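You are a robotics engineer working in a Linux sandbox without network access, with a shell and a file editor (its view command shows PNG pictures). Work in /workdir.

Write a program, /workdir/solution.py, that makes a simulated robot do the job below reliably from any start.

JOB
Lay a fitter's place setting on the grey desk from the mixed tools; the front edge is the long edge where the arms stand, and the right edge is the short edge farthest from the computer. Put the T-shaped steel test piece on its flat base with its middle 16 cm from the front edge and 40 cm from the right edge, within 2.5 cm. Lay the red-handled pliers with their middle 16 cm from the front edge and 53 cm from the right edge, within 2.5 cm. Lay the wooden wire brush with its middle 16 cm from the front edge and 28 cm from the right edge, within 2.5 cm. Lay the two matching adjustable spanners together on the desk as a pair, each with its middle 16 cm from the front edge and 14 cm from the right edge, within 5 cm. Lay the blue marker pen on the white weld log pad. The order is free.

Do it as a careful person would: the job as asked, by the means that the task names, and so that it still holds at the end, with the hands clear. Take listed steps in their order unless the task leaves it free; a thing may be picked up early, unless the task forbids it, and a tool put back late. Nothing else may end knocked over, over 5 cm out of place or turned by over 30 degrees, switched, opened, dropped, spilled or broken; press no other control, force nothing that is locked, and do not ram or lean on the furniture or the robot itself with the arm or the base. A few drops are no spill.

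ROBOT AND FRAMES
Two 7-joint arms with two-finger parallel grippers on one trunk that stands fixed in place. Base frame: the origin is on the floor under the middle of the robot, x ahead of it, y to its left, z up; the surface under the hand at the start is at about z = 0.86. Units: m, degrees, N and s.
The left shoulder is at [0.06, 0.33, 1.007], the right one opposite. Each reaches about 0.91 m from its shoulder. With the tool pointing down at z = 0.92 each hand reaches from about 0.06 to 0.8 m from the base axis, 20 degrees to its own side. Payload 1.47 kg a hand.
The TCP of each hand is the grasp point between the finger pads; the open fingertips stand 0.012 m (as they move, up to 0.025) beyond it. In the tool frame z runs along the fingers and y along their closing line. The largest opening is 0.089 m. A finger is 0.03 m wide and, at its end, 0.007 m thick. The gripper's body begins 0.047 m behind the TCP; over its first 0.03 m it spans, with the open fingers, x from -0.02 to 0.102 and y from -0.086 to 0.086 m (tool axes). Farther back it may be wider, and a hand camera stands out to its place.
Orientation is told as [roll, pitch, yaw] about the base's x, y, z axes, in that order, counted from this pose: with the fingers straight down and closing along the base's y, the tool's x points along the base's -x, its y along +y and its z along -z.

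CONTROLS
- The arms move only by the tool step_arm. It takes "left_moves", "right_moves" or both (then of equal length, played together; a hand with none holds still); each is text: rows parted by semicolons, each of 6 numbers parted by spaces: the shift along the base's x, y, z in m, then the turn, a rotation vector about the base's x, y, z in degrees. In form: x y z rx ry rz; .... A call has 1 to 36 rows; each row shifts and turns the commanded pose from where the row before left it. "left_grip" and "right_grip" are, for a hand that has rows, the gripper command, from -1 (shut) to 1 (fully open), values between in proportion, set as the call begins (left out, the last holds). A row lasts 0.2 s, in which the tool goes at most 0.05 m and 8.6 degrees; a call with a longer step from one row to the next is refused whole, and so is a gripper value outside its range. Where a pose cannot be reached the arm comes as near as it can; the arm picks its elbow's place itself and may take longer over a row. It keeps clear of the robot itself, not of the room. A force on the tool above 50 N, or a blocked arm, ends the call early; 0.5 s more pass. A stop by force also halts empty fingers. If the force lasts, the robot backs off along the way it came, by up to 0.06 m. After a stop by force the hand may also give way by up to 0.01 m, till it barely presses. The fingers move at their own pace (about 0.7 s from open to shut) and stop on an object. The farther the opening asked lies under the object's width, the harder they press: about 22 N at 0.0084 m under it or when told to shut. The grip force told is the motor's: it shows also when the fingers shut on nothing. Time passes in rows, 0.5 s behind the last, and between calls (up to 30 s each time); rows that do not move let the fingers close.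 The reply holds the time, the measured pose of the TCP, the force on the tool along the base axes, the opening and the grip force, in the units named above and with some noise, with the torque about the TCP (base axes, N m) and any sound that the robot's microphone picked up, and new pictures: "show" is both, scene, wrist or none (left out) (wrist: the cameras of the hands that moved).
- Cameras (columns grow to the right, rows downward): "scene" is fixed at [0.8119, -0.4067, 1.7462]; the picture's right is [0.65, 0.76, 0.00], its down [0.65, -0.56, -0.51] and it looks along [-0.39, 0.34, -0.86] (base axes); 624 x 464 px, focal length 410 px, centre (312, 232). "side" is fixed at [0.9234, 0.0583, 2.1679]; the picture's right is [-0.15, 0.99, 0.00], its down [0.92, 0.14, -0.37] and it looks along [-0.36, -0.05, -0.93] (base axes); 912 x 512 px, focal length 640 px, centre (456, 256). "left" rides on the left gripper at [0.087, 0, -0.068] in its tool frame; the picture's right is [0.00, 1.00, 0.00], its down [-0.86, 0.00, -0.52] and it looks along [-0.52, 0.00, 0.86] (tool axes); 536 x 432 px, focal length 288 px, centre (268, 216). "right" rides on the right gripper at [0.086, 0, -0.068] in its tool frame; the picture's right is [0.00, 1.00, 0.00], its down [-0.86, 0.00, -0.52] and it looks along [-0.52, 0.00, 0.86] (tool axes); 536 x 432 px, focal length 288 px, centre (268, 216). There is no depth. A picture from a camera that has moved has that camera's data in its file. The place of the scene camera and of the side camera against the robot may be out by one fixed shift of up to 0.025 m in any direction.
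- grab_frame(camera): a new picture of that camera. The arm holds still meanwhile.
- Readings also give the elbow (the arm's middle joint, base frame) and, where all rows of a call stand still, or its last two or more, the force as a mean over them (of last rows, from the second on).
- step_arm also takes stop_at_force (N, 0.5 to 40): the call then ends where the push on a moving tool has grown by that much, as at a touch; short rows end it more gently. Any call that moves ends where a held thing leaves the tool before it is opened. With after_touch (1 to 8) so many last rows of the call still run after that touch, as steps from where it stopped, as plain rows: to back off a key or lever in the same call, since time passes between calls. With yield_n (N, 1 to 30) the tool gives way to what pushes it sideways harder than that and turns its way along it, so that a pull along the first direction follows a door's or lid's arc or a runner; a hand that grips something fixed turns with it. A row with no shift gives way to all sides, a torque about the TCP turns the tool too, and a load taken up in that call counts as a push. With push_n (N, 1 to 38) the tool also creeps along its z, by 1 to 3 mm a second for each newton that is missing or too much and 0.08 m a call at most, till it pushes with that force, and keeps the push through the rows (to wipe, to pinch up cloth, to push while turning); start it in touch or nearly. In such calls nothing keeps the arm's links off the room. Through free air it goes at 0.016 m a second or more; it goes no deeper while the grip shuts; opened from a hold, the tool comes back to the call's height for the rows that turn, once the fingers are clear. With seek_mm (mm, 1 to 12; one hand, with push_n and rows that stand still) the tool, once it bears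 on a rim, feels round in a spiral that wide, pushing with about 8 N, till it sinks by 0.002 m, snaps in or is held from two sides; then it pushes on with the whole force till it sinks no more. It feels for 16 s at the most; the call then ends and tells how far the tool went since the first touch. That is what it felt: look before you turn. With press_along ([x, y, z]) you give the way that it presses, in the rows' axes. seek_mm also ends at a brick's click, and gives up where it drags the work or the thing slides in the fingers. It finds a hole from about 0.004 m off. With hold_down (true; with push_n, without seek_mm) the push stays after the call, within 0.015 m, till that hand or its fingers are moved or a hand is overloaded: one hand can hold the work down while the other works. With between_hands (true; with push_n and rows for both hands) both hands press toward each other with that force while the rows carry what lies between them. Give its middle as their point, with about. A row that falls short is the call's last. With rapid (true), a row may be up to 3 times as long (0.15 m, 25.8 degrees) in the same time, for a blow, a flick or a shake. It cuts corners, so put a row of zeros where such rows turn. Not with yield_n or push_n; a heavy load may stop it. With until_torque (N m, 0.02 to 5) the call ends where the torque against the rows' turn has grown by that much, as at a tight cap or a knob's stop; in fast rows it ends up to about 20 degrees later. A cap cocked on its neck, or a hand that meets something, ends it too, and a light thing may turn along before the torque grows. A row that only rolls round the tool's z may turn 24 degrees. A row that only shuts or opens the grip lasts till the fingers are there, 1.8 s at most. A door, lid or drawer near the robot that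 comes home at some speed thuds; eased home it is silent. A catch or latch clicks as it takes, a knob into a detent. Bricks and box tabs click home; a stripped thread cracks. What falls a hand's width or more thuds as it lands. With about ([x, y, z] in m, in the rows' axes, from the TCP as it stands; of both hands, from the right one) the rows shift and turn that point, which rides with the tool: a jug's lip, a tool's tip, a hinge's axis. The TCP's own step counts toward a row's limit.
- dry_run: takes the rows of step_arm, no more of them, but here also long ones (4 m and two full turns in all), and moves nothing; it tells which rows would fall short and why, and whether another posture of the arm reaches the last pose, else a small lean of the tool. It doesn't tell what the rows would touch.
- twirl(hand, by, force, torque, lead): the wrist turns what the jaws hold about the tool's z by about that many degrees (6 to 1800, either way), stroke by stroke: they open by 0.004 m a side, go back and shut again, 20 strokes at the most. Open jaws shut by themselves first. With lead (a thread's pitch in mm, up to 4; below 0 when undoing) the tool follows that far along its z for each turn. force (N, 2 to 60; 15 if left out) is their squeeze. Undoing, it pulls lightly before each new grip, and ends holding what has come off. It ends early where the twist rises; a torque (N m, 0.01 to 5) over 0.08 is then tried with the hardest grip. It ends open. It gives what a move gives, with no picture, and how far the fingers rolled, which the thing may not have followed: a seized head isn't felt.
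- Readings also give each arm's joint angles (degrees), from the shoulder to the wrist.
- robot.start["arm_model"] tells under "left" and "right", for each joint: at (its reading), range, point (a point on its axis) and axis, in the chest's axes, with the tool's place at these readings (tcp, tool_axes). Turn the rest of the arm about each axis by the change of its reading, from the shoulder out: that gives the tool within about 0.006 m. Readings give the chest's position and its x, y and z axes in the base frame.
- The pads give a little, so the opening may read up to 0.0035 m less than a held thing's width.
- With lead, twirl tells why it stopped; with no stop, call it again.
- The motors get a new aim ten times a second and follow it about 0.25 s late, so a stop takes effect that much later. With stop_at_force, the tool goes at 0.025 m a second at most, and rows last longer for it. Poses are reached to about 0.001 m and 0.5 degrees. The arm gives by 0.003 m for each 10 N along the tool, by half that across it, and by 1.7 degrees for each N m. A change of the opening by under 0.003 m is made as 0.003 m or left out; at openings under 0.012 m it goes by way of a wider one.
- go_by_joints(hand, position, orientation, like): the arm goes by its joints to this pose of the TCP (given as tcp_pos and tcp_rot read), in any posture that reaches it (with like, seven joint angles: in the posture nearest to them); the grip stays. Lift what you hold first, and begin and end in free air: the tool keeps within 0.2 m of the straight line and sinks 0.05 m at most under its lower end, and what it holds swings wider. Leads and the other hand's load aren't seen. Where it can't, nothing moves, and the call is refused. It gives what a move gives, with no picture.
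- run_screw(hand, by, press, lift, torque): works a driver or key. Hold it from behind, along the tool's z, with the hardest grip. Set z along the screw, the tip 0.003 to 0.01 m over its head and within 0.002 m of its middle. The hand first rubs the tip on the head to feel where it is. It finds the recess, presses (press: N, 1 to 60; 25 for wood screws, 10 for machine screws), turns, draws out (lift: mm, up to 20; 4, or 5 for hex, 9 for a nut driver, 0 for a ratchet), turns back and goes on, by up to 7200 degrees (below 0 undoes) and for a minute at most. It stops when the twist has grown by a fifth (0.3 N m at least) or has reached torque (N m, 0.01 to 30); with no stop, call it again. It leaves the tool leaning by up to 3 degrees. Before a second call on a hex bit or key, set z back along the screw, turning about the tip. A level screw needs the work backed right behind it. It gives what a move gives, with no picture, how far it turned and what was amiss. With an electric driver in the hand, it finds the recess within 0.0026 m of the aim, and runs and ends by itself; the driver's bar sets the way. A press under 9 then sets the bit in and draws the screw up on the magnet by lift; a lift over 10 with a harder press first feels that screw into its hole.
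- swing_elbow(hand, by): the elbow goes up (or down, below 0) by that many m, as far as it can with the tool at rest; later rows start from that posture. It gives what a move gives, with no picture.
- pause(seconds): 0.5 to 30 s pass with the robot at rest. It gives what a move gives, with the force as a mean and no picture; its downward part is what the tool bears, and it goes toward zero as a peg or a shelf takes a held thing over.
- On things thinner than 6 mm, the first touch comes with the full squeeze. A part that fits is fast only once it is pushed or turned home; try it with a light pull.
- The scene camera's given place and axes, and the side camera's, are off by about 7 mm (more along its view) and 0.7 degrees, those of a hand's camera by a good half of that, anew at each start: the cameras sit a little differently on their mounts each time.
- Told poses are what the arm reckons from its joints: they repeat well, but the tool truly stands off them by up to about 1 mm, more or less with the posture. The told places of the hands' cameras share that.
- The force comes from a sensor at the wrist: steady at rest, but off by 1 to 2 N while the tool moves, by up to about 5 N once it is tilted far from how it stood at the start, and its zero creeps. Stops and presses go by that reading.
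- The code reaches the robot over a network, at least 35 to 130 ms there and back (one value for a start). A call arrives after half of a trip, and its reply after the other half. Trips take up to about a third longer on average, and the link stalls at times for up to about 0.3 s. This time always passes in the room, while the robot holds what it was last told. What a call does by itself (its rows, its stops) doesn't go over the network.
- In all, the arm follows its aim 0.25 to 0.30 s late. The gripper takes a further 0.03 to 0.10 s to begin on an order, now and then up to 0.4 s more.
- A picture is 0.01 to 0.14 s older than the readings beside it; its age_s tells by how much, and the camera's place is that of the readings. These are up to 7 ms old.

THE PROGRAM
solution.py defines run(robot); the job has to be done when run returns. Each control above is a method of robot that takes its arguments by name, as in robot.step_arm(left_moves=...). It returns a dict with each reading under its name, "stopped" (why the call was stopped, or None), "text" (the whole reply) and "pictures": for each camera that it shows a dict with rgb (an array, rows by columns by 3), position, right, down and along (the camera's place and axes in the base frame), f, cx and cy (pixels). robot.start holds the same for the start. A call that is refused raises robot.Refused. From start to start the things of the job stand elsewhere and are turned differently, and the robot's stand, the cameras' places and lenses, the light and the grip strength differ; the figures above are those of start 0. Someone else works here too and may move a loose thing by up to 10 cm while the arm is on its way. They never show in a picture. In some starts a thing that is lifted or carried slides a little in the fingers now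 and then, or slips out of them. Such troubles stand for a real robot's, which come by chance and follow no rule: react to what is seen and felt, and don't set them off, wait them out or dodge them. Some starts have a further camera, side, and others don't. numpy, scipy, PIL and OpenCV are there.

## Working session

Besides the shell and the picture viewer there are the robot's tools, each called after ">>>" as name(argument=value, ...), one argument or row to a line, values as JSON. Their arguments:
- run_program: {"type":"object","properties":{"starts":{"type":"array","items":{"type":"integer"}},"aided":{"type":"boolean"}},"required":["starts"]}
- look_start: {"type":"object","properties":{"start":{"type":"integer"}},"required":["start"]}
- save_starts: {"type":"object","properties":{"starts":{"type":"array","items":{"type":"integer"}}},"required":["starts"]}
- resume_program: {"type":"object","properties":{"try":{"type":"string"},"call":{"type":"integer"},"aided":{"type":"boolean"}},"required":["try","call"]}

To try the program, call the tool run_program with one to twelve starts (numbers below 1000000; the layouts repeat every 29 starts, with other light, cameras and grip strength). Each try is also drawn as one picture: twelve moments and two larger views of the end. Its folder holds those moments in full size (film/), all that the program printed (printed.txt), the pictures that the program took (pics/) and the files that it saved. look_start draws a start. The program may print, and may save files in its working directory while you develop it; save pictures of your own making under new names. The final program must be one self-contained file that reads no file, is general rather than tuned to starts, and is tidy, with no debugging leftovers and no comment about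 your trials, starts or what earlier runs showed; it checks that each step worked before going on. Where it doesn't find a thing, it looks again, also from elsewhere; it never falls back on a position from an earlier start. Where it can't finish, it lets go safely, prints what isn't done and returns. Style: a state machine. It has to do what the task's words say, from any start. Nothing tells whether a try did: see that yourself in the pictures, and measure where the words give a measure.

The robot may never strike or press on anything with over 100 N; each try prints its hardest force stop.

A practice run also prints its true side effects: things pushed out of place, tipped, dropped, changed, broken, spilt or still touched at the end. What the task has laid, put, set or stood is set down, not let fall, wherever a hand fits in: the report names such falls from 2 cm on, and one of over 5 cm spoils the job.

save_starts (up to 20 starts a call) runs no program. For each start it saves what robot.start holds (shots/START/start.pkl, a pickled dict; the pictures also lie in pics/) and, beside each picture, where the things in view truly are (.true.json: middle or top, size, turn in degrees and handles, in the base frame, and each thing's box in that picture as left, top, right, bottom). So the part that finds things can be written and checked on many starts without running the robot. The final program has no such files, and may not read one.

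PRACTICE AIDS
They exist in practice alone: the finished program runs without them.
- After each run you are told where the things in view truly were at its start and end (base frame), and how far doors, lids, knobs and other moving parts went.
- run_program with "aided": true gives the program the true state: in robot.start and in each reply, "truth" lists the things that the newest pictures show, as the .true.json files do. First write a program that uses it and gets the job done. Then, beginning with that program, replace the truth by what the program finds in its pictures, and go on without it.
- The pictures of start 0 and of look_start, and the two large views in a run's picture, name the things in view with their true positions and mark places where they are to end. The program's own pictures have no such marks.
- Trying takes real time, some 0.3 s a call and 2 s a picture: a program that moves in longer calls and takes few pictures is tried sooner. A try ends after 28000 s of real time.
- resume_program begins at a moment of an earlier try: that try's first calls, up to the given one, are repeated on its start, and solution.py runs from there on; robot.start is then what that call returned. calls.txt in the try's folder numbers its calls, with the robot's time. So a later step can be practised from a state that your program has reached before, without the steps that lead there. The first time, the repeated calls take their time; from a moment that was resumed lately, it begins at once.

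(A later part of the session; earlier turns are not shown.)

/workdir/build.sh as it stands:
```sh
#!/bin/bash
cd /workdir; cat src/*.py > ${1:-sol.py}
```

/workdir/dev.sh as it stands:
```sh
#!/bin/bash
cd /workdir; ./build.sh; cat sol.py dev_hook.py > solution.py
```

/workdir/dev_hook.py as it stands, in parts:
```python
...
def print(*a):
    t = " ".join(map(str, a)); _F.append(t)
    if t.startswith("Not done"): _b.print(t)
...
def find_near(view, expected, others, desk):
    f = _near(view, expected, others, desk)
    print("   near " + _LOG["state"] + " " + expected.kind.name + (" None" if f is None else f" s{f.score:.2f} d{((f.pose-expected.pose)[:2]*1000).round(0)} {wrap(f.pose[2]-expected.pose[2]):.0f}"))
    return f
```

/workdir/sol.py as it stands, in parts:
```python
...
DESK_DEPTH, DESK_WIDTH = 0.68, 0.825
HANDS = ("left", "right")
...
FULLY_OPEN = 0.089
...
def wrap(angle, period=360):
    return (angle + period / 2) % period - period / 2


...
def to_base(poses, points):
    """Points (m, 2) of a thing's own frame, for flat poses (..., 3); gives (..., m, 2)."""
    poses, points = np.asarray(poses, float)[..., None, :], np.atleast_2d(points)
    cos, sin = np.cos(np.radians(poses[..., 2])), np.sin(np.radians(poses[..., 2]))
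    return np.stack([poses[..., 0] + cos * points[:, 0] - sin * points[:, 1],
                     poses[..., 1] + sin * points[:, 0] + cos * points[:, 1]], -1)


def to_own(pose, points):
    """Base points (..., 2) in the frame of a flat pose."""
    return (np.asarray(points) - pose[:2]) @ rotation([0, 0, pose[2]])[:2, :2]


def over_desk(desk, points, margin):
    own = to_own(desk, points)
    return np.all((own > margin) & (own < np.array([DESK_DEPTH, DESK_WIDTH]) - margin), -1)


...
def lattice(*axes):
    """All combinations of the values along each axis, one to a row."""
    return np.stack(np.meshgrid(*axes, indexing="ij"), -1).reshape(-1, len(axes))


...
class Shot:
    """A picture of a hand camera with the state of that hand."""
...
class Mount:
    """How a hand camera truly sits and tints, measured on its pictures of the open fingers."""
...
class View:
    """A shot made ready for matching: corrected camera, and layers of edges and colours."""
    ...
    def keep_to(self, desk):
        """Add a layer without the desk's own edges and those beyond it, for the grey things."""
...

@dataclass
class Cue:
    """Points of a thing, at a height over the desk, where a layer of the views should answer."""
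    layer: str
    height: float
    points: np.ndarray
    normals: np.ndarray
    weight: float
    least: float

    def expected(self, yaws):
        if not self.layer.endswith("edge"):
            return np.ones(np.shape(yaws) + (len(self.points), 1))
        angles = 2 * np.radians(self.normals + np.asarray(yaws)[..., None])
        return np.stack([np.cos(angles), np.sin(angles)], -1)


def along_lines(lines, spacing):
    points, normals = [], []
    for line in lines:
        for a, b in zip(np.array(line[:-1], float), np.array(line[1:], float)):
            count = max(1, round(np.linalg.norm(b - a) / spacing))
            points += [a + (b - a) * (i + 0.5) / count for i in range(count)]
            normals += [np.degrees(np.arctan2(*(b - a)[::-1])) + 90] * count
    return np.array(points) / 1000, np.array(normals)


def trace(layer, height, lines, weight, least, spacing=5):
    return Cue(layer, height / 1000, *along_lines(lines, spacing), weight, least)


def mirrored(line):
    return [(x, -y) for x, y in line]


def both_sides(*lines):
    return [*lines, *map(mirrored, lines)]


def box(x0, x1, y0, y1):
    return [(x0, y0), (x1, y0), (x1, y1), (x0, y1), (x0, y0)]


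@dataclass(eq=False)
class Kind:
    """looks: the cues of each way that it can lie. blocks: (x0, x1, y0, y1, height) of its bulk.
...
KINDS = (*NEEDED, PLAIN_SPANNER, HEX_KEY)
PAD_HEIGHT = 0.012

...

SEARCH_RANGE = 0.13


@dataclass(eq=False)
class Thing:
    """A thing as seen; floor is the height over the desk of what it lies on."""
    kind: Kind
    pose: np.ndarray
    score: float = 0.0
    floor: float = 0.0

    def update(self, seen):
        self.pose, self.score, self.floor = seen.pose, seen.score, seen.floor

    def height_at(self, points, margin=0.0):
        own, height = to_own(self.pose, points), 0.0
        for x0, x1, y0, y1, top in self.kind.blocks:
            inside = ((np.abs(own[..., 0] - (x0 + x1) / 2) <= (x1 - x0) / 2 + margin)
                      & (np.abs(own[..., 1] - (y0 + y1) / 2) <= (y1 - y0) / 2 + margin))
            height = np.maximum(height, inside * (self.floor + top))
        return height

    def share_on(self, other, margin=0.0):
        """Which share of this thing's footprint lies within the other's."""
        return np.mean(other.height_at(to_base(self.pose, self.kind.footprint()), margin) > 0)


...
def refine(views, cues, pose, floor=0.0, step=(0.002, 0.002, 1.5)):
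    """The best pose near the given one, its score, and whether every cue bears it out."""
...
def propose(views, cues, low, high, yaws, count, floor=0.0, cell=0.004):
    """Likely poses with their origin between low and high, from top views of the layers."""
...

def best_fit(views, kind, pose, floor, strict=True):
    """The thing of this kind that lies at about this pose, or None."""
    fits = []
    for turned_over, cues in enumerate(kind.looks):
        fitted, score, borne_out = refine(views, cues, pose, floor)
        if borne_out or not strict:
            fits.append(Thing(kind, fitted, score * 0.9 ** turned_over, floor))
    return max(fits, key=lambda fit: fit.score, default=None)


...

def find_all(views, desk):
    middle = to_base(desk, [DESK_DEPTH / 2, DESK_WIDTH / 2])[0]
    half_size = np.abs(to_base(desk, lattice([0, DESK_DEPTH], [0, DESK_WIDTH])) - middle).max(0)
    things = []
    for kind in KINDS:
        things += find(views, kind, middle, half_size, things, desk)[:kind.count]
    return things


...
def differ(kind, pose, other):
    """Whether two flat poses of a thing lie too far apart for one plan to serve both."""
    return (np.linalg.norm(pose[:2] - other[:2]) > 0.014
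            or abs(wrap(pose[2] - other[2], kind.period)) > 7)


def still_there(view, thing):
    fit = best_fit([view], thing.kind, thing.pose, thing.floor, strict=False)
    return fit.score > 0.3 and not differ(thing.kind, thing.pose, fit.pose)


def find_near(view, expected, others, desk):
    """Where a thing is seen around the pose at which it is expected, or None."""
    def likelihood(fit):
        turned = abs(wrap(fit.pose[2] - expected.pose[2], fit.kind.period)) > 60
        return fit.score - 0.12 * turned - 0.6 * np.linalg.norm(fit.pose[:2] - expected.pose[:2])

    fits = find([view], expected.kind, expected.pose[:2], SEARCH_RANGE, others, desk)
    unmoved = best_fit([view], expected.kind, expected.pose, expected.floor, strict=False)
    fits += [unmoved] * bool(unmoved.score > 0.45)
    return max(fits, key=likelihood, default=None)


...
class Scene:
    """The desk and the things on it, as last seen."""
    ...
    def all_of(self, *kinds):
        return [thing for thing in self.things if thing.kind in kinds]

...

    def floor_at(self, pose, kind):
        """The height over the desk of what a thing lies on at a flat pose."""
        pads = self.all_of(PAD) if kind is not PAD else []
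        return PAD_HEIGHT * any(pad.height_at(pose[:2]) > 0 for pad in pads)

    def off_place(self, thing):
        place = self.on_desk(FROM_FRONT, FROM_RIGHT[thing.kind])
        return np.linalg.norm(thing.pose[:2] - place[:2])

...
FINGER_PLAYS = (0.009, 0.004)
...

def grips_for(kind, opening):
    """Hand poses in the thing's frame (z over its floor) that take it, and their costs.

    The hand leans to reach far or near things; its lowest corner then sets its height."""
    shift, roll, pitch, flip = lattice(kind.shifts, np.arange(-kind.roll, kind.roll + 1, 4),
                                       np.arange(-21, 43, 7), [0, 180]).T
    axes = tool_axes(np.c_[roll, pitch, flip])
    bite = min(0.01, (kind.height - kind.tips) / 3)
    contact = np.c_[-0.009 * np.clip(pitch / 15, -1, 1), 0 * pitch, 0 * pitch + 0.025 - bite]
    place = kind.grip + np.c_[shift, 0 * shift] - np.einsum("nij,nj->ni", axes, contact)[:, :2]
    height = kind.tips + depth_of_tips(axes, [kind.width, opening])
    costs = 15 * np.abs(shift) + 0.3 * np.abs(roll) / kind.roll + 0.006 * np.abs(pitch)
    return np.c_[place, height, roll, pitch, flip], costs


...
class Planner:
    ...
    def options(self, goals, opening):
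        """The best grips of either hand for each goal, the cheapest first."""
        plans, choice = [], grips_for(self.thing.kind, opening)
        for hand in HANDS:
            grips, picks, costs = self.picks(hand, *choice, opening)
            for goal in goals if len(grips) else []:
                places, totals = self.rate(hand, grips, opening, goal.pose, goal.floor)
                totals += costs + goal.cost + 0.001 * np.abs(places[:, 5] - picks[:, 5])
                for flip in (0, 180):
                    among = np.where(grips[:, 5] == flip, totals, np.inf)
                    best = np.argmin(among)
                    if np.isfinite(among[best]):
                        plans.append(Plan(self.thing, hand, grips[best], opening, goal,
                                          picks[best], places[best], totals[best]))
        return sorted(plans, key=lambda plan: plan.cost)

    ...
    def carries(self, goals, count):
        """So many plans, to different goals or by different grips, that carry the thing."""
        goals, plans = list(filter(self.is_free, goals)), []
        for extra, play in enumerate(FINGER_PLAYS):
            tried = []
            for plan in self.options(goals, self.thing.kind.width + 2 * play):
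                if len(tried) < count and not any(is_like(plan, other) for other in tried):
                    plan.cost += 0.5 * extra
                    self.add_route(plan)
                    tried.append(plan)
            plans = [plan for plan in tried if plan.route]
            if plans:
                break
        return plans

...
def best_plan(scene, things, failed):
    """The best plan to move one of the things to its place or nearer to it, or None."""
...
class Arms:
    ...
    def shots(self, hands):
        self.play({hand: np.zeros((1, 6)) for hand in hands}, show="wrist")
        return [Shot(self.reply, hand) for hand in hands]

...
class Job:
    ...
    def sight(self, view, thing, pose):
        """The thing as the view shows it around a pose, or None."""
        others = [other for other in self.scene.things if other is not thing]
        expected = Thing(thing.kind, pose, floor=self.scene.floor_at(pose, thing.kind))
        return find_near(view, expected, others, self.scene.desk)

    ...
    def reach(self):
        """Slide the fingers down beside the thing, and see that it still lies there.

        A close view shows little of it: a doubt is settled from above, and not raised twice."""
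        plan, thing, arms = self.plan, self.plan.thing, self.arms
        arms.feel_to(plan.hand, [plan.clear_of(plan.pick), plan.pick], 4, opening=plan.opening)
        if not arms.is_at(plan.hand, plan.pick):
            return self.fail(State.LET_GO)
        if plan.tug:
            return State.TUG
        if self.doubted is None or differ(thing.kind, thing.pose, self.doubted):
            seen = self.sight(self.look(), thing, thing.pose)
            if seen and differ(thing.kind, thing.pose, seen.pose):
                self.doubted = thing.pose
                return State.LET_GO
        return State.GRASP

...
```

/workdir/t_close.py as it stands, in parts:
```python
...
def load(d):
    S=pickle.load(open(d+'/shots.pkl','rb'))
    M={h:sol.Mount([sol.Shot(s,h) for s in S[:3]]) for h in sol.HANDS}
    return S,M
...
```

View /workdir/v/a.png

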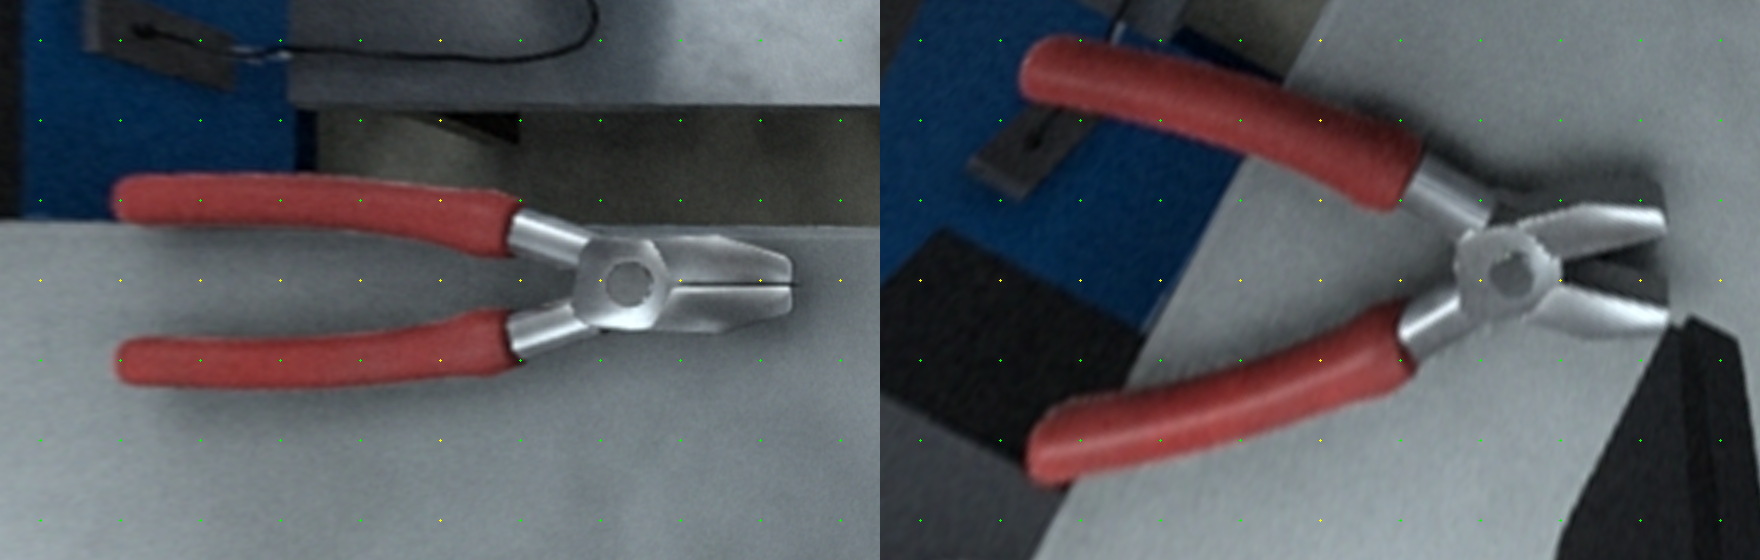

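```bash
cd /workdir; python3 - <<'EOF'
p='src/c_kinds.py'; s=open(p).read()
i=s.index('@dataclass(eq=False)\nclass Kind:')
s=s[:i]+'''@dataclass
class Look:
    """One way in which a thing can lie. odds weighs its score; splay is its hinge's angle."""
    cues: list
    odds: float = 1.0
    splay: float = 0.0


@dataclass(eq=False)
class Kind:
    """A kind of thing, and how it is handled."""
    name: str
    looks: list
    blocks: list  # its bulk, as boxes (x0, x1, y0, y1, height)
    count: int = 1
    period: int = 360  # the turn after which it looks the same
    grip: tuple = (0, 0)  # where it is taken, across y
    shifts: tuple = (0, -15, 15, -30)  # how far along x from there that may be
    width: float = 0  # its width at the grip
    tips: float = 0  # the fingertips' height in the grip
    roll: float = 0  # the hand's largest lean across it
    balance: float = 0  # the x at which a push from the side does not turn it

    def __post_init__(self):
        for length in ("blocks", "grip", "shifts", "width", "tips", "balance"):
            setattr(self, length, np.array(getattr(self, length)) / 1000)

    @property
    def height(self):
        return self.blocks[:, 4].max()

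    @property
    def coloured(self):
        return any(cue.layer in ("red", "wood", "blue") for cue in self.looks[0].cues)

    def footprint(self, margin=0.0, spacing=0.012):
        def spread(low, high):
            count = int((high - low + 2 * margin) / spacing) + 2
            return np.linspace(low - margin, high + margin, count)
        return np.concatenate([lattice(spread(x0, x1), spread(y0, y1))
                               for x0, x1, y0, y1, _ in self.blocks])


def spanner_look(flip, odds):
    handle = [[(38, 12), (20, 10), (-10, 9), (-60, 10), (-94, 11), (-102, 7), (-104, 1),
               (-102, -5), (-94, -9), (-60, -8), (-10, -8.5), (20, -10), (38, -12)]]
    head = [[(48, -14), (39, 0), (38, 12), (44, 22), (54, 25), (70, 27), (88, 21), (100, 12),
             (105, 2), (76, 10)],
            [(72, -3), (98, -12), (94, -21), (82, -28), (70, -26), (64, -21), (50, -16)]]
    jaws = [[(50, 8), (95, 8)], [(50, -4), (95, -4)], [(60, -15), (90, -15)]]
    handle, head, jaws = ([flip(line) for line in lines] for lines in (handle, head, jaws))
    return Look([trace("inner edge", 8, handle, 0.55, 0.22),
                 trace("inner edge", 12, head, 0.45, 0.15, 4),
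                 trace("busy", 14, jaws, 0.15, 0.3, 7),
                 trace("grey", 10, [[(-90, 0), (90, 0)]], 0.1, 0.6, 9)], odds)


def pliers_look(splay):
    def swung(line, way):
        hinge = np.array([1000 * HINGE, 0])
        return to_base([*hinge, way * splay / 2], line - hinge)

    handle = [(14, 6), (0, 9), (-20, 12), (-50, 15), (-83, 14), (-86, 20), (-83, 26), (-50, 27),
              (-20, 26), (0, 24), (16, 20), (14, 6)]
    neck, jaw = [(17, 16), (34, 10)], [(45, 12), (68, 12), (86, 6), (86, 0)]
    sleeve = [(-80, 20), (-50, 21), (-20, 19), (11, 14)]
    outline = both_sides(swung(handle, -1), swung(neck, -1), swung(jaw, 1))
    return Look([trace("edge", 8, outline, 0.7, 0.3),
                 trace("red", 10, both_sides(swung(sleeve, -1)), 0.3, 0.6, 7)], splay=splay)


SPANNER = Kind(
    "adjustable spanner", [spanner_look(list, 1.0), spanner_look(mirrored, 0.9)],
    [(-104, 40, -11, 11, 11), (40, 104, -28, 28, 16)], count=2,
    grip=(3, 0), shifts=(0, -15), width=22, tips=1.5, roll=4, balance=25)

HINGE = 0.046
PLIERS = Kind(
    "pliers", [pliers_look(splay) for splay in range(0, 37, 6)],
    [(-87, 18, -28, 28, 16), (18, 87, -15, 15, 16)],
    grip=(8, 0), shifts=(0, -15, -30), width=49, tips=2, roll=4)

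BRUSH = Kind(
    "wire brush",
    [Look([trace("edge", 34, both_sides([(-133, 0), (-130, 7), (-122, 10.5), (-80, 11), (-20, 9),
                                         (-5, 11), (10, 15), (115, 15), (127, 10), (133, 0)]),
                 0.7, 0.3),
           trace("wood", 38, [[(-115, 0), (125, 0)], *both_sides([(15, 9), (115, 9)])],
                 0.3, 0.5, 7)])],
    [(-133, 133, -15, 15, 40)], grip=(35, 0), width=30, tips=14, roll=16)

MARKER = Kind(
    "marker pen",
    [Look([trace("edge", 9, [box(-67, 67, -9, 9), [(-59, -9), (-59, 9)], [(20, -9), (20, 9)]],
                 0.6, 0.3),
           trace("blue", 14, both_sides([(24, 2), (63, 2)]), 0.3, 0.5, 7),
           trace("grey", 14, both_sides([(-54, 3), (15, 3)]), 0.1, 0.5, 7),
           trace("inner edge", 9, [box(-67, 67, -9, 9)], 0.1, 0.35, 7)])],
    [(-68, 68, -10, 10, 19)], shifts=(0, -20, 20, -45, 45), width=18, tips=3, roll=12)

TEST_PIECE = Kind(
    "steel test piece",
    [Look([trace("inner edge", 5, both_sides([(-60, 35), (60, 35)]), 0.3, 0.15),
           trace("inner edge", 5, [[(-60, -35), (-60, 35)], [(60, -35), (60, 35)]], 0.3, 0.2, 4),
           trace("inner edge", 45, [box(-60, 60, 2, 8)], 0.4, 0.15),
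           trace("yellow", 6, [[(-48, -20), (-30, -20)], [(-46, -27), (-28, -27)]], 0.15, 0),
           trace("grey", 6, [[(-50, 20), (50, 20)], [(-20, -20), (50, -20)]], 0.1, 0.6, 9)])],
    [(-60, 60, -35, 35, 7), (-60, 60, 1, 9, 45)], grip=(0, 5), width=6, tips=16, roll=12)

PAD = Kind(
    "weld log pad",
    [Look([trace("edge", 12, [box(-105, 105, -75, 75)], 1.0, 0.6, 8),
           trace("white", 12, [box(-97, 97, -67, 67)], 0.2, 0, 12)])],
    [(-105, 105, -75, 75, 12)], period=180)

PLAIN_SPANNER = Kind(
    "plain spanner",
    [Look([trace("inner edge", 5, both_sides([(-66, 6), (30, 6), (60, 8)]), 0.5, 0.25),
           trace("inner edge", 5, both_sides([(-87, 0), (-84, 7), (-77, 10), (-70, 8)],
                                             [(60, 8), (66, 13), (75, 15), (85, 11)],
                                             [(85, 7), (71, 6), (69, 0)]), 0.5, 0.2, 3),
           trace("grey", 5, [[(-60, 0), (60, 0)]], 0.1, 0.6, 9)])],
    [(-87, 60, -9, 9, 9), (60, 87, -15, 15, 9)])

HEX_KEY = Kind(
    "hex key",
    [Look([trace("inner edge", 3, [[(-47, -18), (43, -18), (47, -14), (47, 18)],
                                   [(-47, -13), (40, -13), (42, -11), (42, 18)]], 1.0, 0.45, 4),
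           trace("dark", 3, [[(-44, -15.5), (45, -15.5), (45, 14)]], 0.2, 0.4)])],
    [(-47, 47, -18, -13, 5), (42, 47, -18, 18, 5)])

TOOLS = (PLIERS, BRUSH, MARKER, SPANNER, TEST_PIECE)
NEEDED = (PAD, *TOOLS)
KINDS = (*NEEDED, PLAIN_SPANNER, HEX_KEY)

# The desk's own frame begins at its front right corner: x from the front, y from the right edge.
DESK_OUTLINE = [trace("edge", 0, [box(1, 1000 * DESK_DEPTH - 1, 2, 1000 * DESK_WIDTH - 1)],
                      1, 0.3, 9)]
'''
open(p,'w').write(s)

p='src/d_find.py'; s=open(p).read()
s=s.replace('''    floor: float = 0.0

    def update(self, seen):
        self.pose, self.score, self.floor = seen.pose, seen.score, seen.floor
''','''    floor: float = 0.0
    splay: float = 0.0

    def update(self, seen):
        self.pose, self.score, self.floor, self.splay = seen.pose, seen.score, seen.floor, seen.splay

    def flare(self, x):
        """How much an open hinge widens each side of the thing at its own x."""
        return np.abs(x - HINGE) * np.tan(np.radians(self.splay / 2))
''')
s=s.replace('''                      & (np.abs(own[..., 1] - (y0 + y1) / 2) <= (y1 - y0) / 2 + margin))''','''                      & (np.abs(own[..., 1] - (y0 + y1) / 2) <= (y1 - y0) / 2 + aside))''')
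s=s.replace('''        own, height = to_own(self.pose, points), 0.0
''','''        own, height = to_own(self.pose, points), 0.0
        aside = margin + self.flare(own[..., 0])
''')
i=s.index('def best_fit('); j=s.index('def find_all(')
s=s[:i]+'''def fit_look(views, kind, look, pose, floor):
    """The thing that lies so at about this pose, and whether every cue bears it out."""
    pose, score, borne_out = refine(views, look.cues, pose, floor)
    return Thing(kind, pose, score * look.odds, floor, look.splay), borne_out


def refit(view, thing):
    """The best fit of a thing close to its pose, however poor."""
    fits = [fit_look([view], thing.kind, look, thing.pose, thing.floor)[0]
            for look in thing.kind.looks]
    return max(fits, key=lambda fit: fit.score)


def floor_at(kind, pose, things):
    """The height over the desk of what a thing at a flat pose lies on."""
    pads = [thing for thing in things if thing.kind is PAD is not kind]
    return PAD.height * any(pad.height_at(pose[:2]) > 0 for pad in pads)


def unexplained(fits, known):
    """The fits, best first, that lie neither on a known thing nor on a better fit."""
    kept = []
    for fit in sorted(fits, key=lambda fit: -fit.score):
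        others = [thing for thing in known + kept if not (thing.kind is PAD and fit.kind.coloured)]
        if all(fit.share_on(other, 0.012) < 0.5 for other in others):
            kept.append(fit)
    return kept


def find(views, kind, middle, half_size, known, desk):
    """The further things of a kind within half_size of a point, best first."""
    areas = [(np.asarray(middle), np.asarray(half_size), 0.0)]
    if kind is MARKER:
        areas += [(pad.pose[:2], 0.11, PAD.height) for pad in known if pad.kind is PAD
                  and np.all(np.abs(pad.pose[:2] - middle) < np.add(half_size, 0.11))]
    wanted = kind.count - sum(thing.kind is kind for thing in known)
    yaws, found = np.arange(0.0, kind.period, 5), []
    for look in kind.looks:
        for centre, half, least_floor in areas:
            for pose in propose(views, look.cues, centre - half, centre + half, yaws,
                                2 + 3 * kind.count, least_floor):
                floor = floor_at(kind, pose, known)
                if over_desk(desk, pose[:2], 0.0) and floor >= least_floor:
                    fit, borne_out = fit_look(views, kind, look, pose, floor)
                    found += [fit] if borne_out else []
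        found = unexplained(found, known)
        if sum(fit.score > SURE for fit in found) >= wanted:
            break
    return found


'''+s[j:]
s=s.replace('SEARCH_RANGE = 0.13\n','SEARCH_RANGE = 0.13\nSURE, LIKELY, POSSIBLE = 0.68, 0.45, 0.3\n')
s=s.replace('''    fit = best_fit([view], thing.kind, thing.pose, thing.floor, strict=False)
    return fit.score > 0.3 and''','''    fit = refit(view, thing)
    return fit.score > POSSIBLE and''')
s=s.replace('''    unmoved = best_fit([view], expected.kind, expected.pose, expected.floor, strict=False)
    fits += [unmoved] * bool(unmoved.score > 0.45)
''','''    unmoved = refit(view, expected)
    fits += [unmoved] if unmoved.score > LIKELY else []
''')
open(p,'w').write(s)

p='src/e_places.py'; s=open(p).read()
i=s.index('    def floor_at('); j=s.index('    def off_place(')
s=s[:i]+s[j:]
s=s.replace('PAD_HEIGHT','PAD.height')
open(p,'w').write(s)

p='src/f_plan.py'; s=open(p).read()
s=s.replace('''def grips_for(kind, opening):
    """Hand poses in the thing's frame (z over its floor) that take it, and their costs.

    The hand leans to reach far or near things; its lowest corner then sets its height."""
    shift, roll, pitch, flip = lattice(kind.shifts, np.arange''','''def grips_for(thing, opening):
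    """Hand poses in the thing's frame (z over its floor) that take it, and their costs.

    The hand leans to reach far or near things; its lowest corner then sets its height.
    Open pliers are taken nearer to their hinge, where they fit between the fingers."""
    kind = thing.kind
    shifts = [0.0005 * thing.splay] if thing.splay else kind.shifts
    shift, roll, pitch, flip = lattice(shifts, np.arange''')
s=s.replace('grips_for(self.thing.kind, opening)','grips_for(self.thing, opening)')
s=s.replace('''        for extra, play in enumerate(FINGER_PLAYS):
            tried = []
            for plan in self.options(goals, self.thing.kind.width + 2 * play):''','''        width = self.thing.kind.width + 2 * self.thing.flare(0.0)
        for extra, play in enumerate(FINGER_PLAYS):
            tried = []
            for plan in self.options(goals, min(width + 2 * play, FULLY_OPEN)):''')
open(p,'w').write(s)

p='src/h_machine.py'; s=open(p).read()
s=s.replace('floor=self.scene.floor_at(pose, thing.kind))','floor=floor_at(thing.kind, pose, others))')
s=s.replace('if seen and differ(thing.kind, thing.pose, seen.pose):','if not seen or differ(thing.kind, thing.pose, seen.pose):')
open(p,'w').write(s)
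p='dev_hook.py'; s=open(p).read()
s=s.replace('fit = best_fit([view], thing.kind, thing.pose, thing.floor, strict=False)','fit = refit(view, thing)').replace('''{wrap(f.pose[2]-expected.pose[2]):.0f}"''','''{wrap(f.pose[2]-expected.pose[2]):.0f}{' splay%d' % f.splay if f.splay else ''}"''')
open(p,'w').write(s)
EOF
./dev.sh; cat > t_splay.py <<'EOF'
import pickle, numpy as np, time
from sol import *
np.set_printoptions(precision=3,suppress=True)
S=pickle.load(open('runs/011_start9/shots.pkl','rb'))
m={h:Mount([Shot(s,h) for s in S[:3]]) for h in HANDS}
desk=np.array([.198,-.5,-.188])
def V(s,h):
    v=View(Shot(s,h),m[h]); v.keep_to(desk); return v
for n in (60,63,67):
    s=min(S,key=lambda s:abs(s['n']-n)); t=time.time()
    f=find_near(V(s,'left'),Thing(PLIERS,np.array([.506,.309,.5])),[],desk); print(n,f and (f.pose,f.score,f.splay),time.time()-t)
sv=[s for s in S if s['state']=='SURVEY']
for part in (sv[:3],sv[3:6]):
    t=time.time(); T=find_all([V(s,h) for s in part for h in HANDS],desk); print(time.time()-t)
    for f in T: print('  ',f.kind.name,f.pose,round(f.score,2),f.splay)
sc=Scene(desk,T); p=best_plan(sc,sc.all_of(PLIERS),[]); print(p.hand,p.grip,p.opening,p.cost)
EOF
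python3 t_splay.py
```

```text
60 (array([0.506, 0.309, 0.875]), np.float64(0.8549246544050543), 0) 0.18359994888305664
63 (array([  0.45 ,   0.28 , 287.625]), np.float64(0.5020652311660083), 6) 0.8394961357116699
67 (array([  0.436,   0.29 , 296.875]), np.float64(0.7138653457360139), 18) 0.5043187141418457
5.557248115539551
   weld log pad [ 0.755  0.233 75.188] 1.11 0.0
   pliers [0.509 0.309 0.562] 0.89 0
   wire brush [ 0.558 -0.34   0.375] 0.92 0.0
   marker pen [  0.296   0.271 196.688] 0.93 0.0
   adjustable spanner [ 0.822 -0.31  99.438] 0.73 0.0
   adjustable spanner [  0.757  -0.071 349.625] 0.73 0.0
   steel test piece [ 0.452  0.017 90.188] 0.67 0.0
   plain spanner [ 0.756 -0.166 -0.562] 0.63 0.0
   hex key [0.781 0.058 0.188] 1.02 0.0
7.1447343826293945
   weld log pad [ 0.755  0.233 75.188] 1.11 0.0
   pliers [  0.436   0.29  298.688] 0.83 24
   wire brush [ 0.354 -0.223 -0.188] 0.86 0.0
   marker pen [  0.758   0.233 270.562] 0.84 0.0
   adjustable spanner [ 0.356 -0.395  0.   ] 0.78 0.0
   adjustable spanner [  0.821  -0.309 101.125] 0.73 0.0
   steel test piece [ 0.361 -0.102  4.438] 0.74 0.0
   plain spanner [ 0.756 -0.167  0.938] 0.69 0.0
   hex key [ 0.781  0.058 -0.562] 1.0 0.0
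left [  0.02    0.      0.024   0.      0.    180.   ] 0.08655520367364204 0.36698572999210655
```

```bash
cd /workdir; sed -i 's/self.thing.flare(0.0)/self.thing.flare(-0.02)/' src/f_plan.py; ./dev.sh
cat > score.py <<'EOF'
# usage: paste-free scoring from the run folders
import sys,glob,os
d=sorted(glob.glob(f'runs/{sys.argv[1]}_start*'))[0]; print(os.listdir(d)); print(open(d+'/printed.txt').read()[:1500])
EOF
python3 score.py 011
```

```text
['log.txt', 'film', 'calls.txt', 'solution.py', 'printed.txt', 'shots.pkl', 'pics', 'film.png']
```

>>> run_program(
  starts=[9,13,14,15,16,18,19,20,21,22],
  aided=true,
)

```text
start 9: the program ran to its end; ended at 347 s after 153 calls; force stops 0; side effects: none; picture: runs/012_start9/film.png
truly, at the start (base frame, m): steel test piece middle [0.45, 0.017, 0.882], turned 90.0 degrees; grey desk top top [0.54, -0.2, 0.86], turned 0.0 degrees; pliers middle [0.508, 0.301, 0.868], turned 0.0 degrees; wire brush middle [0.558, -0.341, 0.88], turned 0.0 degrees; adjustable spanner middle [0.824, -0.308, 0.868], turned 101.0 degrees; adjustable spanner middle [0.761, -0.068, 0.868], turned -11.0 degrees; marker pen middle [0.297, 0.274, 0.869], turned -163.0 degrees; weld log pad middle [0.754, 0.234, 0.866], turned -105.0 degrees; spanner middle [0.759, -0.165, 0.864], turned 0.0 degrees
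truly, at the end (base frame, m): steel test piece middle [0.36, -0.101, 0.882], turned 0.0 degrees; grey desk top top [0.54, -0.2, 0.86], turned 0.0 degrees; pliers middle [0.36, 0.022, 0.868], turned 0.0 degrees; wire brush middle [0.333, -0.221, 0.878], turned 0.0 degrees; adjustable spanner middle [0.36, -0.329, 0.868], turned 0.0 degrees; adjustable spanner middle [0.36, -0.394, 0.868], turned 0.0 degrees; marker pen middle [0.755, 0.228, 0.881], turned 61.0 degrees; weld log pad middle [0.754, 0.234, 0.866], turned -105.0 degrees
truly, parts that move: desk drawer slides from 0 (shut) to 85 (open) mm: 0 at the start, 0 to 0 on the way, 0 at the end

start 13: the program ran to its end; ended at 214 s after 92 calls; force stops 0; side effects: none; picture: runs/012_start13/film.png
truly, at the start (base frame, m): steel test piece middle [0.338, 0.007, 0.882], turned 90.0 degrees; grey desk top top [0.54, -0.2, 0.86], turned 0.0 degrees; pliers middle [0.343, 0.111, 0.868], turned 0.0 degrees; wire brush middle [0.68, -0.41, 0.88], turned 0.0 degrees; adjustable spanner middle [0.619, -0.27, 0.868], turned 0.0 degrees; adjustable spanner middle [0.734, -0.055, 0.868], turned 179.0 degrees; marker pen middle [0.314, 0.226, 0.869], turned 179.0 degrees; weld log pad middle [0.646, 0.21, 0.866], turned 42.0 degrees; spanner middle [0.649, -0.165, 0.864], turned 0.0 degrees; hex key middle [0.78, 0.06, 0.862], turned 0.0 degrees
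truly, at the end (base frame, m): steel test piece middle [0.362, -0.1, 0.882], turned 0.0 degrees; grey desk top top [0.54, -0.2, 0.86], turned 0.0 degrees; pliers middle [0.363, 0.023, 0.868], turned 0.0 degrees; wire brush middle [0.357, -0.22, 0.88], turned 0.0 degrees; adjustable spanner middle [0.362, -0.394, 0.868], turned -1.0 degrees; adjustable spanner middle [0.361, -0.33, 0.868], turned 0.0 degrees; marker pen middle [0.646, 0.21, 0.881], turned -138.0 degrees; weld log pad middle [0.646, 0.21, 0.866], turned 42.0 degrees; spanner middle [0.649, -0.165, 0.864], turned 0.0 degrees
truly, parts that move: desk drawer slides from 0 (shut) to 85 (open) mm: 0 at the start, 0 to 0 on the way, 0 at the end

start 14: the program ran to its end; ended at 231 s after 98 calls; force stops 0; side effects: none; picture: runs/012_start14/film.png
truly, at the start (base frame, m): steel test piece middle [0.451, 0.012, 0.882], turned 90.0 degrees; grey desk top top [0.54, -0.1, 0.86], turned 0.0 degrees; pliers middle [0.281, 0.167, 0.868], turned 0.0 degrees; wire brush middle [0.664, -0.363, 0.88], turned 0.0 degrees; adjustable spanner middle [0.74, -0.174, 0.868], turned 151.0 degrees; adjustable spanner middle [0.615, 0.04, 0.868], turned 0.0 degrees; marker pen middle [0.388, 0.35, 0.869], turned -134.0 degrees; weld log pad middle [0.586, 0.27, 0.866], turned 118.0 degrees; spanner middle [0.645, -0.065, 0.864], turned 0.0 degrees
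truly, at the end (base frame, m): steel test piece middle [0.361, 0.001, 0.882], turned 0.0 degrees; grey desk top top [0.54, -0.1, 0.86], turned 0.0 degrees; pliers middle [0.36, 0.123, 0.868], turned -1.0 degrees; wire brush middle [0.357, -0.119, 0.88], turned 0.0 degrees; adjustable spanner middle [0.36, -0.29, 0.868], turned 180.0 degrees; adjustable spanner middle [0.356, -0.227, 0.868], turned 180.0 degrees; marker pen middle [0.583, 0.272, 0.881], turned -62.0 degrees; weld log pad middle [0.586, 0.27, 0.866], turned 118.0 degrees; spanner middle [0.645, -0.065, 0.864], turned 0.0 degrees
truly, parts that move: desk drawer slides from 0 (shut) to 85 (open) mm: 0 at the start, 0 to 0 on the way, 0 at the end

start 15: the program ran to its end; ended at 240 s after 111 calls; force stops 0; side effects: none; picture: runs/012_start15/film.png
truly, at the start (base frame, m): steel test piece middle [0.483, 0.073, 0.882], turned 90.0 degrees; grey desk top top [0.59, -0.1, 0.86], turned 0.0 degrees; pliers middle [0.414, 0.322, 0.868], turned 0.0 degrees; wire brush middle [0.686, -0.323, 0.88], turned 0.0 degrees; adjustable spanner middle [0.721, -0.218, 0.868], turned -30.0 degrees; adjustable spanner middle [0.718, 0.009, 0.868], turned -37.0 degrees; marker pen middle [0.28, 0.35, 0.869], turned 74.0 degrees; weld log pad middle [0.682, 0.269, 0.866], turned 75.0 degrees; spanner middle [0.73, -0.107, 0.864], turned 0.0 degrees
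truly, at the end (base frame, m): steel test piece middle [0.411, 0.0, 0.882], turned 0.0 degrees; grey desk top top [0.59, -0.1, 0.86], turned 0.0 degrees; pliers middle [0.41, 0.123, 0.868], turned 0.0 degrees; wire brush middle [0.407, -0.119, 0.88], turned 0.0 degrees; adjustable spanner middle [0.411, -0.292, 0.868], turned -1.0 degrees; adjustable spanner middle [0.412, -0.23, 0.868], turned -1.0 degrees; marker pen middle [0.685, 0.27, 0.881], turned 76.0 degrees; weld log pad middle [0.682, 0.269, 0.866], turned 75.0 degrees
truly, parts that move: desk drawer slides from 0 (shut) to 85 (open) mm: 0 at the start, 0 to 0 on the way, 0 at the end

start 16: the program ran to its end; ended at 245 s after 109 calls; force stops 0; side effects: none; picture: runs/012_start16/film.png
truly, at the start (base frame, m): steel test piece middle [0.485, 0.041, 0.882], turned 90.0 degrees; grey desk top top [0.59, -0.15, 0.86], turned 0.0 degrees; pliers middle [0.41, 0.167, 0.868], turned 0.0 degrees; wire brush middle [0.586, -0.301, 0.88], turned 0.0 degrees; adjustable spanner middle [0.715, -0.231, 0.868], turned 176.0 degrees; adjustable spanner middle [0.7, -0.058, 0.868], turned 0.0 degrees; marker pen middle [0.47, 0.268, 0.869], turned -73.0 degrees; weld log pad middle [0.762, 0.282, 0.866], turned -129.0 degrees
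truly, at the end (base frame, m): steel test piece middle [0.411, -0.049, 0.882], turned 0.0 degrees; grey desk top top [0.59, -0.15, 0.86], turned 0.0 degrees; pliers middle [0.411, 0.072, 0.868], turned -1.0 degrees; wire brush middle [0.41, -0.17, 0.88], turned 0.0 degrees; adjustable spanner middle [0.414, -0.342, 0.868], turned 179.0 degrees; adjustable spanner middle [0.414, -0.277, 0.868], turned 178.0 degrees; marker pen middle [0.762, 0.281, 0.881], turned -130.0 degrees; weld log pad middle [0.762, 0.282, 0.866], turned -129.0 degrees; spanner middle [0.73, -0.163, 0.864], turned 0.0 degrees
truly, parts that move: desk drawer slides from 0 (shut) to 85 (open) mm: 0 at the start, 0 to 0 on the way, 0 at the end

start 18: the program ran to its end; ended at 217 s after 92 calls; force stops 0; side effects: none; picture: runs/012_start18/film.png
truly, at the start (base frame, m): steel test piece middle [0.541, 0.122, 0.882], turned 90.0 degrees; grey desk top top [0.59, -0.1, 0.86], turned 0.0 degrees; pliers middle [0.331, 0.093, 0.868], turned 0.0 degrees; wire brush middle [0.76, -0.339, 0.88], turned 0.0 degrees; adjustable spanner middle [0.755, -0.158, 0.868], turned -14.0 degrees; adjustable spanner middle [0.783, 0.014, 0.868], turned -179.0 degrees; marker pen middle [0.394, 0.299, 0.869], turned -178.0 degrees; weld log pad middle [0.681, 0.322, 0.866], turned -93.0 degrees
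truly, at the end (base frame, m): steel test piece middle [0.411, -0.001, 0.882], turned 0.0 degrees; grey desk top top [0.59, -0.1, 0.86], turned 0.0 degrees; pliers middle [0.41, 0.121, 0.868], turned 0.0 degrees; wire brush middle [0.408, -0.119, 0.88], turned 0.0 degrees; adjustable spanner middle [0.412, -0.294, 0.868], turned 0.0 degrees; adjustable spanner middle [0.412, -0.229, 0.868], turned 0.0 degrees; marker pen middle [0.678, 0.322, 0.881], turned -93.0 degrees; weld log pad middle [0.681, 0.322, 0.866], turned -93.0 degrees
truly, parts that move: desk drawer slides from 0 (shut) to 85 (open) mm: 0 at the start, 0 to 0 on the way, 0 at the end

start 19: the program ran to its end; ended at 220 s after 97 calls; force stops 0; side effects: none; picture: runs/012_start19/film.png
truly, at the start (base frame, m): steel test piece middle [0.463, -0.08, 0.882], turned 90.0 degrees; grey desk top top [0.54, -0.15, 0.86], turned 0.0 degrees; pliers middle [0.408, 0.159, 0.868], turned 0.0 degrees; wire brush middle [0.573, -0.278, 0.88], turned 0.0 degrees; adjustable spanner middle [0.716, -0.212, 0.868], turned -179.0 degrees; adjustable spanner middle [0.709, -0.005, 0.868], turned -8.0 degrees; marker pen middle [0.314, 0.34, 0.869], turned -33.0 degrees; weld log pad middle [0.726, 0.279, 0.866], turned -2.0 degrees; spanner middle [0.645, -0.115, 0.864], turned 0.0 degrees
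truly, at the end (base frame, m): steel test piece middle [0.354, -0.051, 0.882], turned -180.0 degrees; grey desk top top [0.54, -0.15, 0.86], turned 0.0 degrees; pliers middle [0.358, 0.071, 0.868], turned -1.0 degrees; wire brush middle [0.355, -0.171, 0.88], turned 0.0 degrees; adjustable spanner middle [0.357, -0.344, 0.868], turned 179.0 degrees; adjustable spanner middle [0.355, -0.279, 0.868], turned 180.0 degrees; marker pen middle [0.725, 0.276, 0.881], turned -2.0 degrees; weld log pad middle [0.726, 0.279, 0.866], turned -2.0 degrees; spanner middle [0.645, -0.115, 0.864], turned 0.0 degrees
truly, parts that move: desk drawer slides from 0 (shut) to 85 (open) mm: 0 at the start, 0 to 0 on the way, 0 at the end

start 20: the program ran to its end; ended at 202 s after 89 calls; force stops 0; side effects: none; picture: runs/012_start20/film.png
truly, at the start (base frame, m): steel test piece middle [0.627, 0.07, 0.882], turned 90.0 degrees; grey desk top top [0.59, -0.05, 0.86], turned 0.0 degrees; pliers middle [0.472, 0.245, 0.868], turned 0.0 degrees; wire brush middle [0.793, -0.274, 0.88], turned 0.0 degrees; adjustable spanner middle [0.833, -0.127, 0.868], turned 27.0 degrees; adjustable spanner middle [0.813, 0.054, 0.868], turned -5.0 degrees; marker pen middle [0.507, 0.342, 0.869], turned -158.0 degrees; weld log pad middle [0.817, 0.374, 0.866], turned -2.0 degrees
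truly, at the end (base frame, m): steel test piece middle [0.405, 0.051, 0.882], turned 180.0 degrees; grey desk top top [0.59, -0.05, 0.86], turned 0.0 degrees; pliers middle [0.409, 0.173, 0.868], turned -1.0 degrees; wire brush middle [0.403, -0.067, 0.88], turned 0.0 degrees; adjustable spanner middle [0.399, -0.175, 0.868], turned -1.0 degrees; adjustable spanner middle [0.406, -0.242, 0.868], turned -1.0 degrees; marker pen middle [0.813, 0.378, 0.881], turned 177.0 degrees; weld log pad middle [0.817, 0.376, 0.866], turned -2.0 degrees
truly, parts that move: desk drawer slides from 0 (shut) to 85 (open) mm: 0 at the start, 0 to 0 on the way, 0 at the end

start 21: the program ran to its end; ended at 232 s after 107 calls; force stops 0; side effects: none; picture: runs/012_start21/film.png
truly, at the start (base frame, m): steel test piece middle [0.445, -0.02, 0.882], turned 90.0 degrees; grey desk top top [0.54, -0.2, 0.86], turned 0.0 degrees; pliers middle [0.41, 0.175, 0.868], turned 0.0 degrees; wire brush middle [0.524, -0.354, 0.88], turned 0.0 degrees; adjustable spanner middle [0.804, -0.283, 0.868], turned 161.0 degrees; adjustable spanner middle [0.782, -0.075, 0.868], turned 17.0 degrees; marker pen middle [0.35, 0.271, 0.869], turned 152.0 degrees; weld log pad middle [0.647, 0.235, 0.866], turned 8.0 degrees
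truly, at the end (base frame, m): steel test piece middle [0.361, -0.099, 0.882], turned 0.0 degrees; grey desk top top [0.54, -0.2, 0.86], turned 0.0 degrees; pliers middle [0.36, 0.023, 0.868], turned -1.0 degrees; wire brush middle [0.358, -0.219, 0.88], turned 0.0 degrees; adjustable spanner middle [0.361, -0.391, 0.868], turned 180.0 degrees; adjustable spanner middle [0.355, -0.327, 0.868], turned -180.0 degrees; marker pen middle [0.648, 0.237, 0.881], turned -172.0 degrees; weld log pad middle [0.647, 0.235, 0.866], turned 8.0 degrees; spanner middle [0.727, -0.165, 0.864], turned 0.0 degrees
truly, parts that move: desk drawer slides from 0 (shut) to 85 (open) mm: 0 at the start, 0 to 0 on the way, 0 at the end

start 22: the program ran to its end; ended at 202 s after 88 calls; force stops 0; side effects: none; picture: runs/012_start22/film.png
truly, at the start (base frame, m): steel test piece middle [0.525, 0.065, 0.882], turned 90.0 degrees; grey desk top top [0.54, -0.1, 0.86], turned 0.0 degrees; pliers middle [0.325, 0.258, 0.868], turned 0.0 degrees; wire brush middle [0.645, -0.27, 0.88], turned 0.0 degrees; adjustable spanner middle [0.745, -0.17, 0.868], turned 0.0 degrees; adjustable spanner middle [0.793, 0.01, 0.868], turned -9.0 degrees; marker pen middle [0.514, 0.375, 0.869], turned 72.0 degrees; weld log pad middle [0.752, 0.327, 0.866], turned -124.0 degrees
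truly, at the end (base frame, m): steel test piece middle [0.356, -0.001, 0.882], turned 0.0 degrees; grey desk top top [0.54, -0.1, 0.86], turned 0.0 degrees; pliers middle [0.36, 0.121, 0.868], turned -1.0 degrees; wire brush middle [0.357, -0.121, 0.88], turned 0.0 degrees; adjustable spanner middle [0.36, -0.295, 0.868], turned 0.0 degrees; adjustable spanner middle [0.361, -0.231, 0.868], turned 0.0 degrees; marker pen middle [0.751, 0.324, 0.881], turned 56.0 degrees; weld log pad middle [0.752, 0.327, 0.866], turned -124.0 degrees
truly, parts that move: desk drawer slides from 0 (shut) to 85 (open) mm: 0 at the start, 0 to 0 on the way, 0 at the end
```

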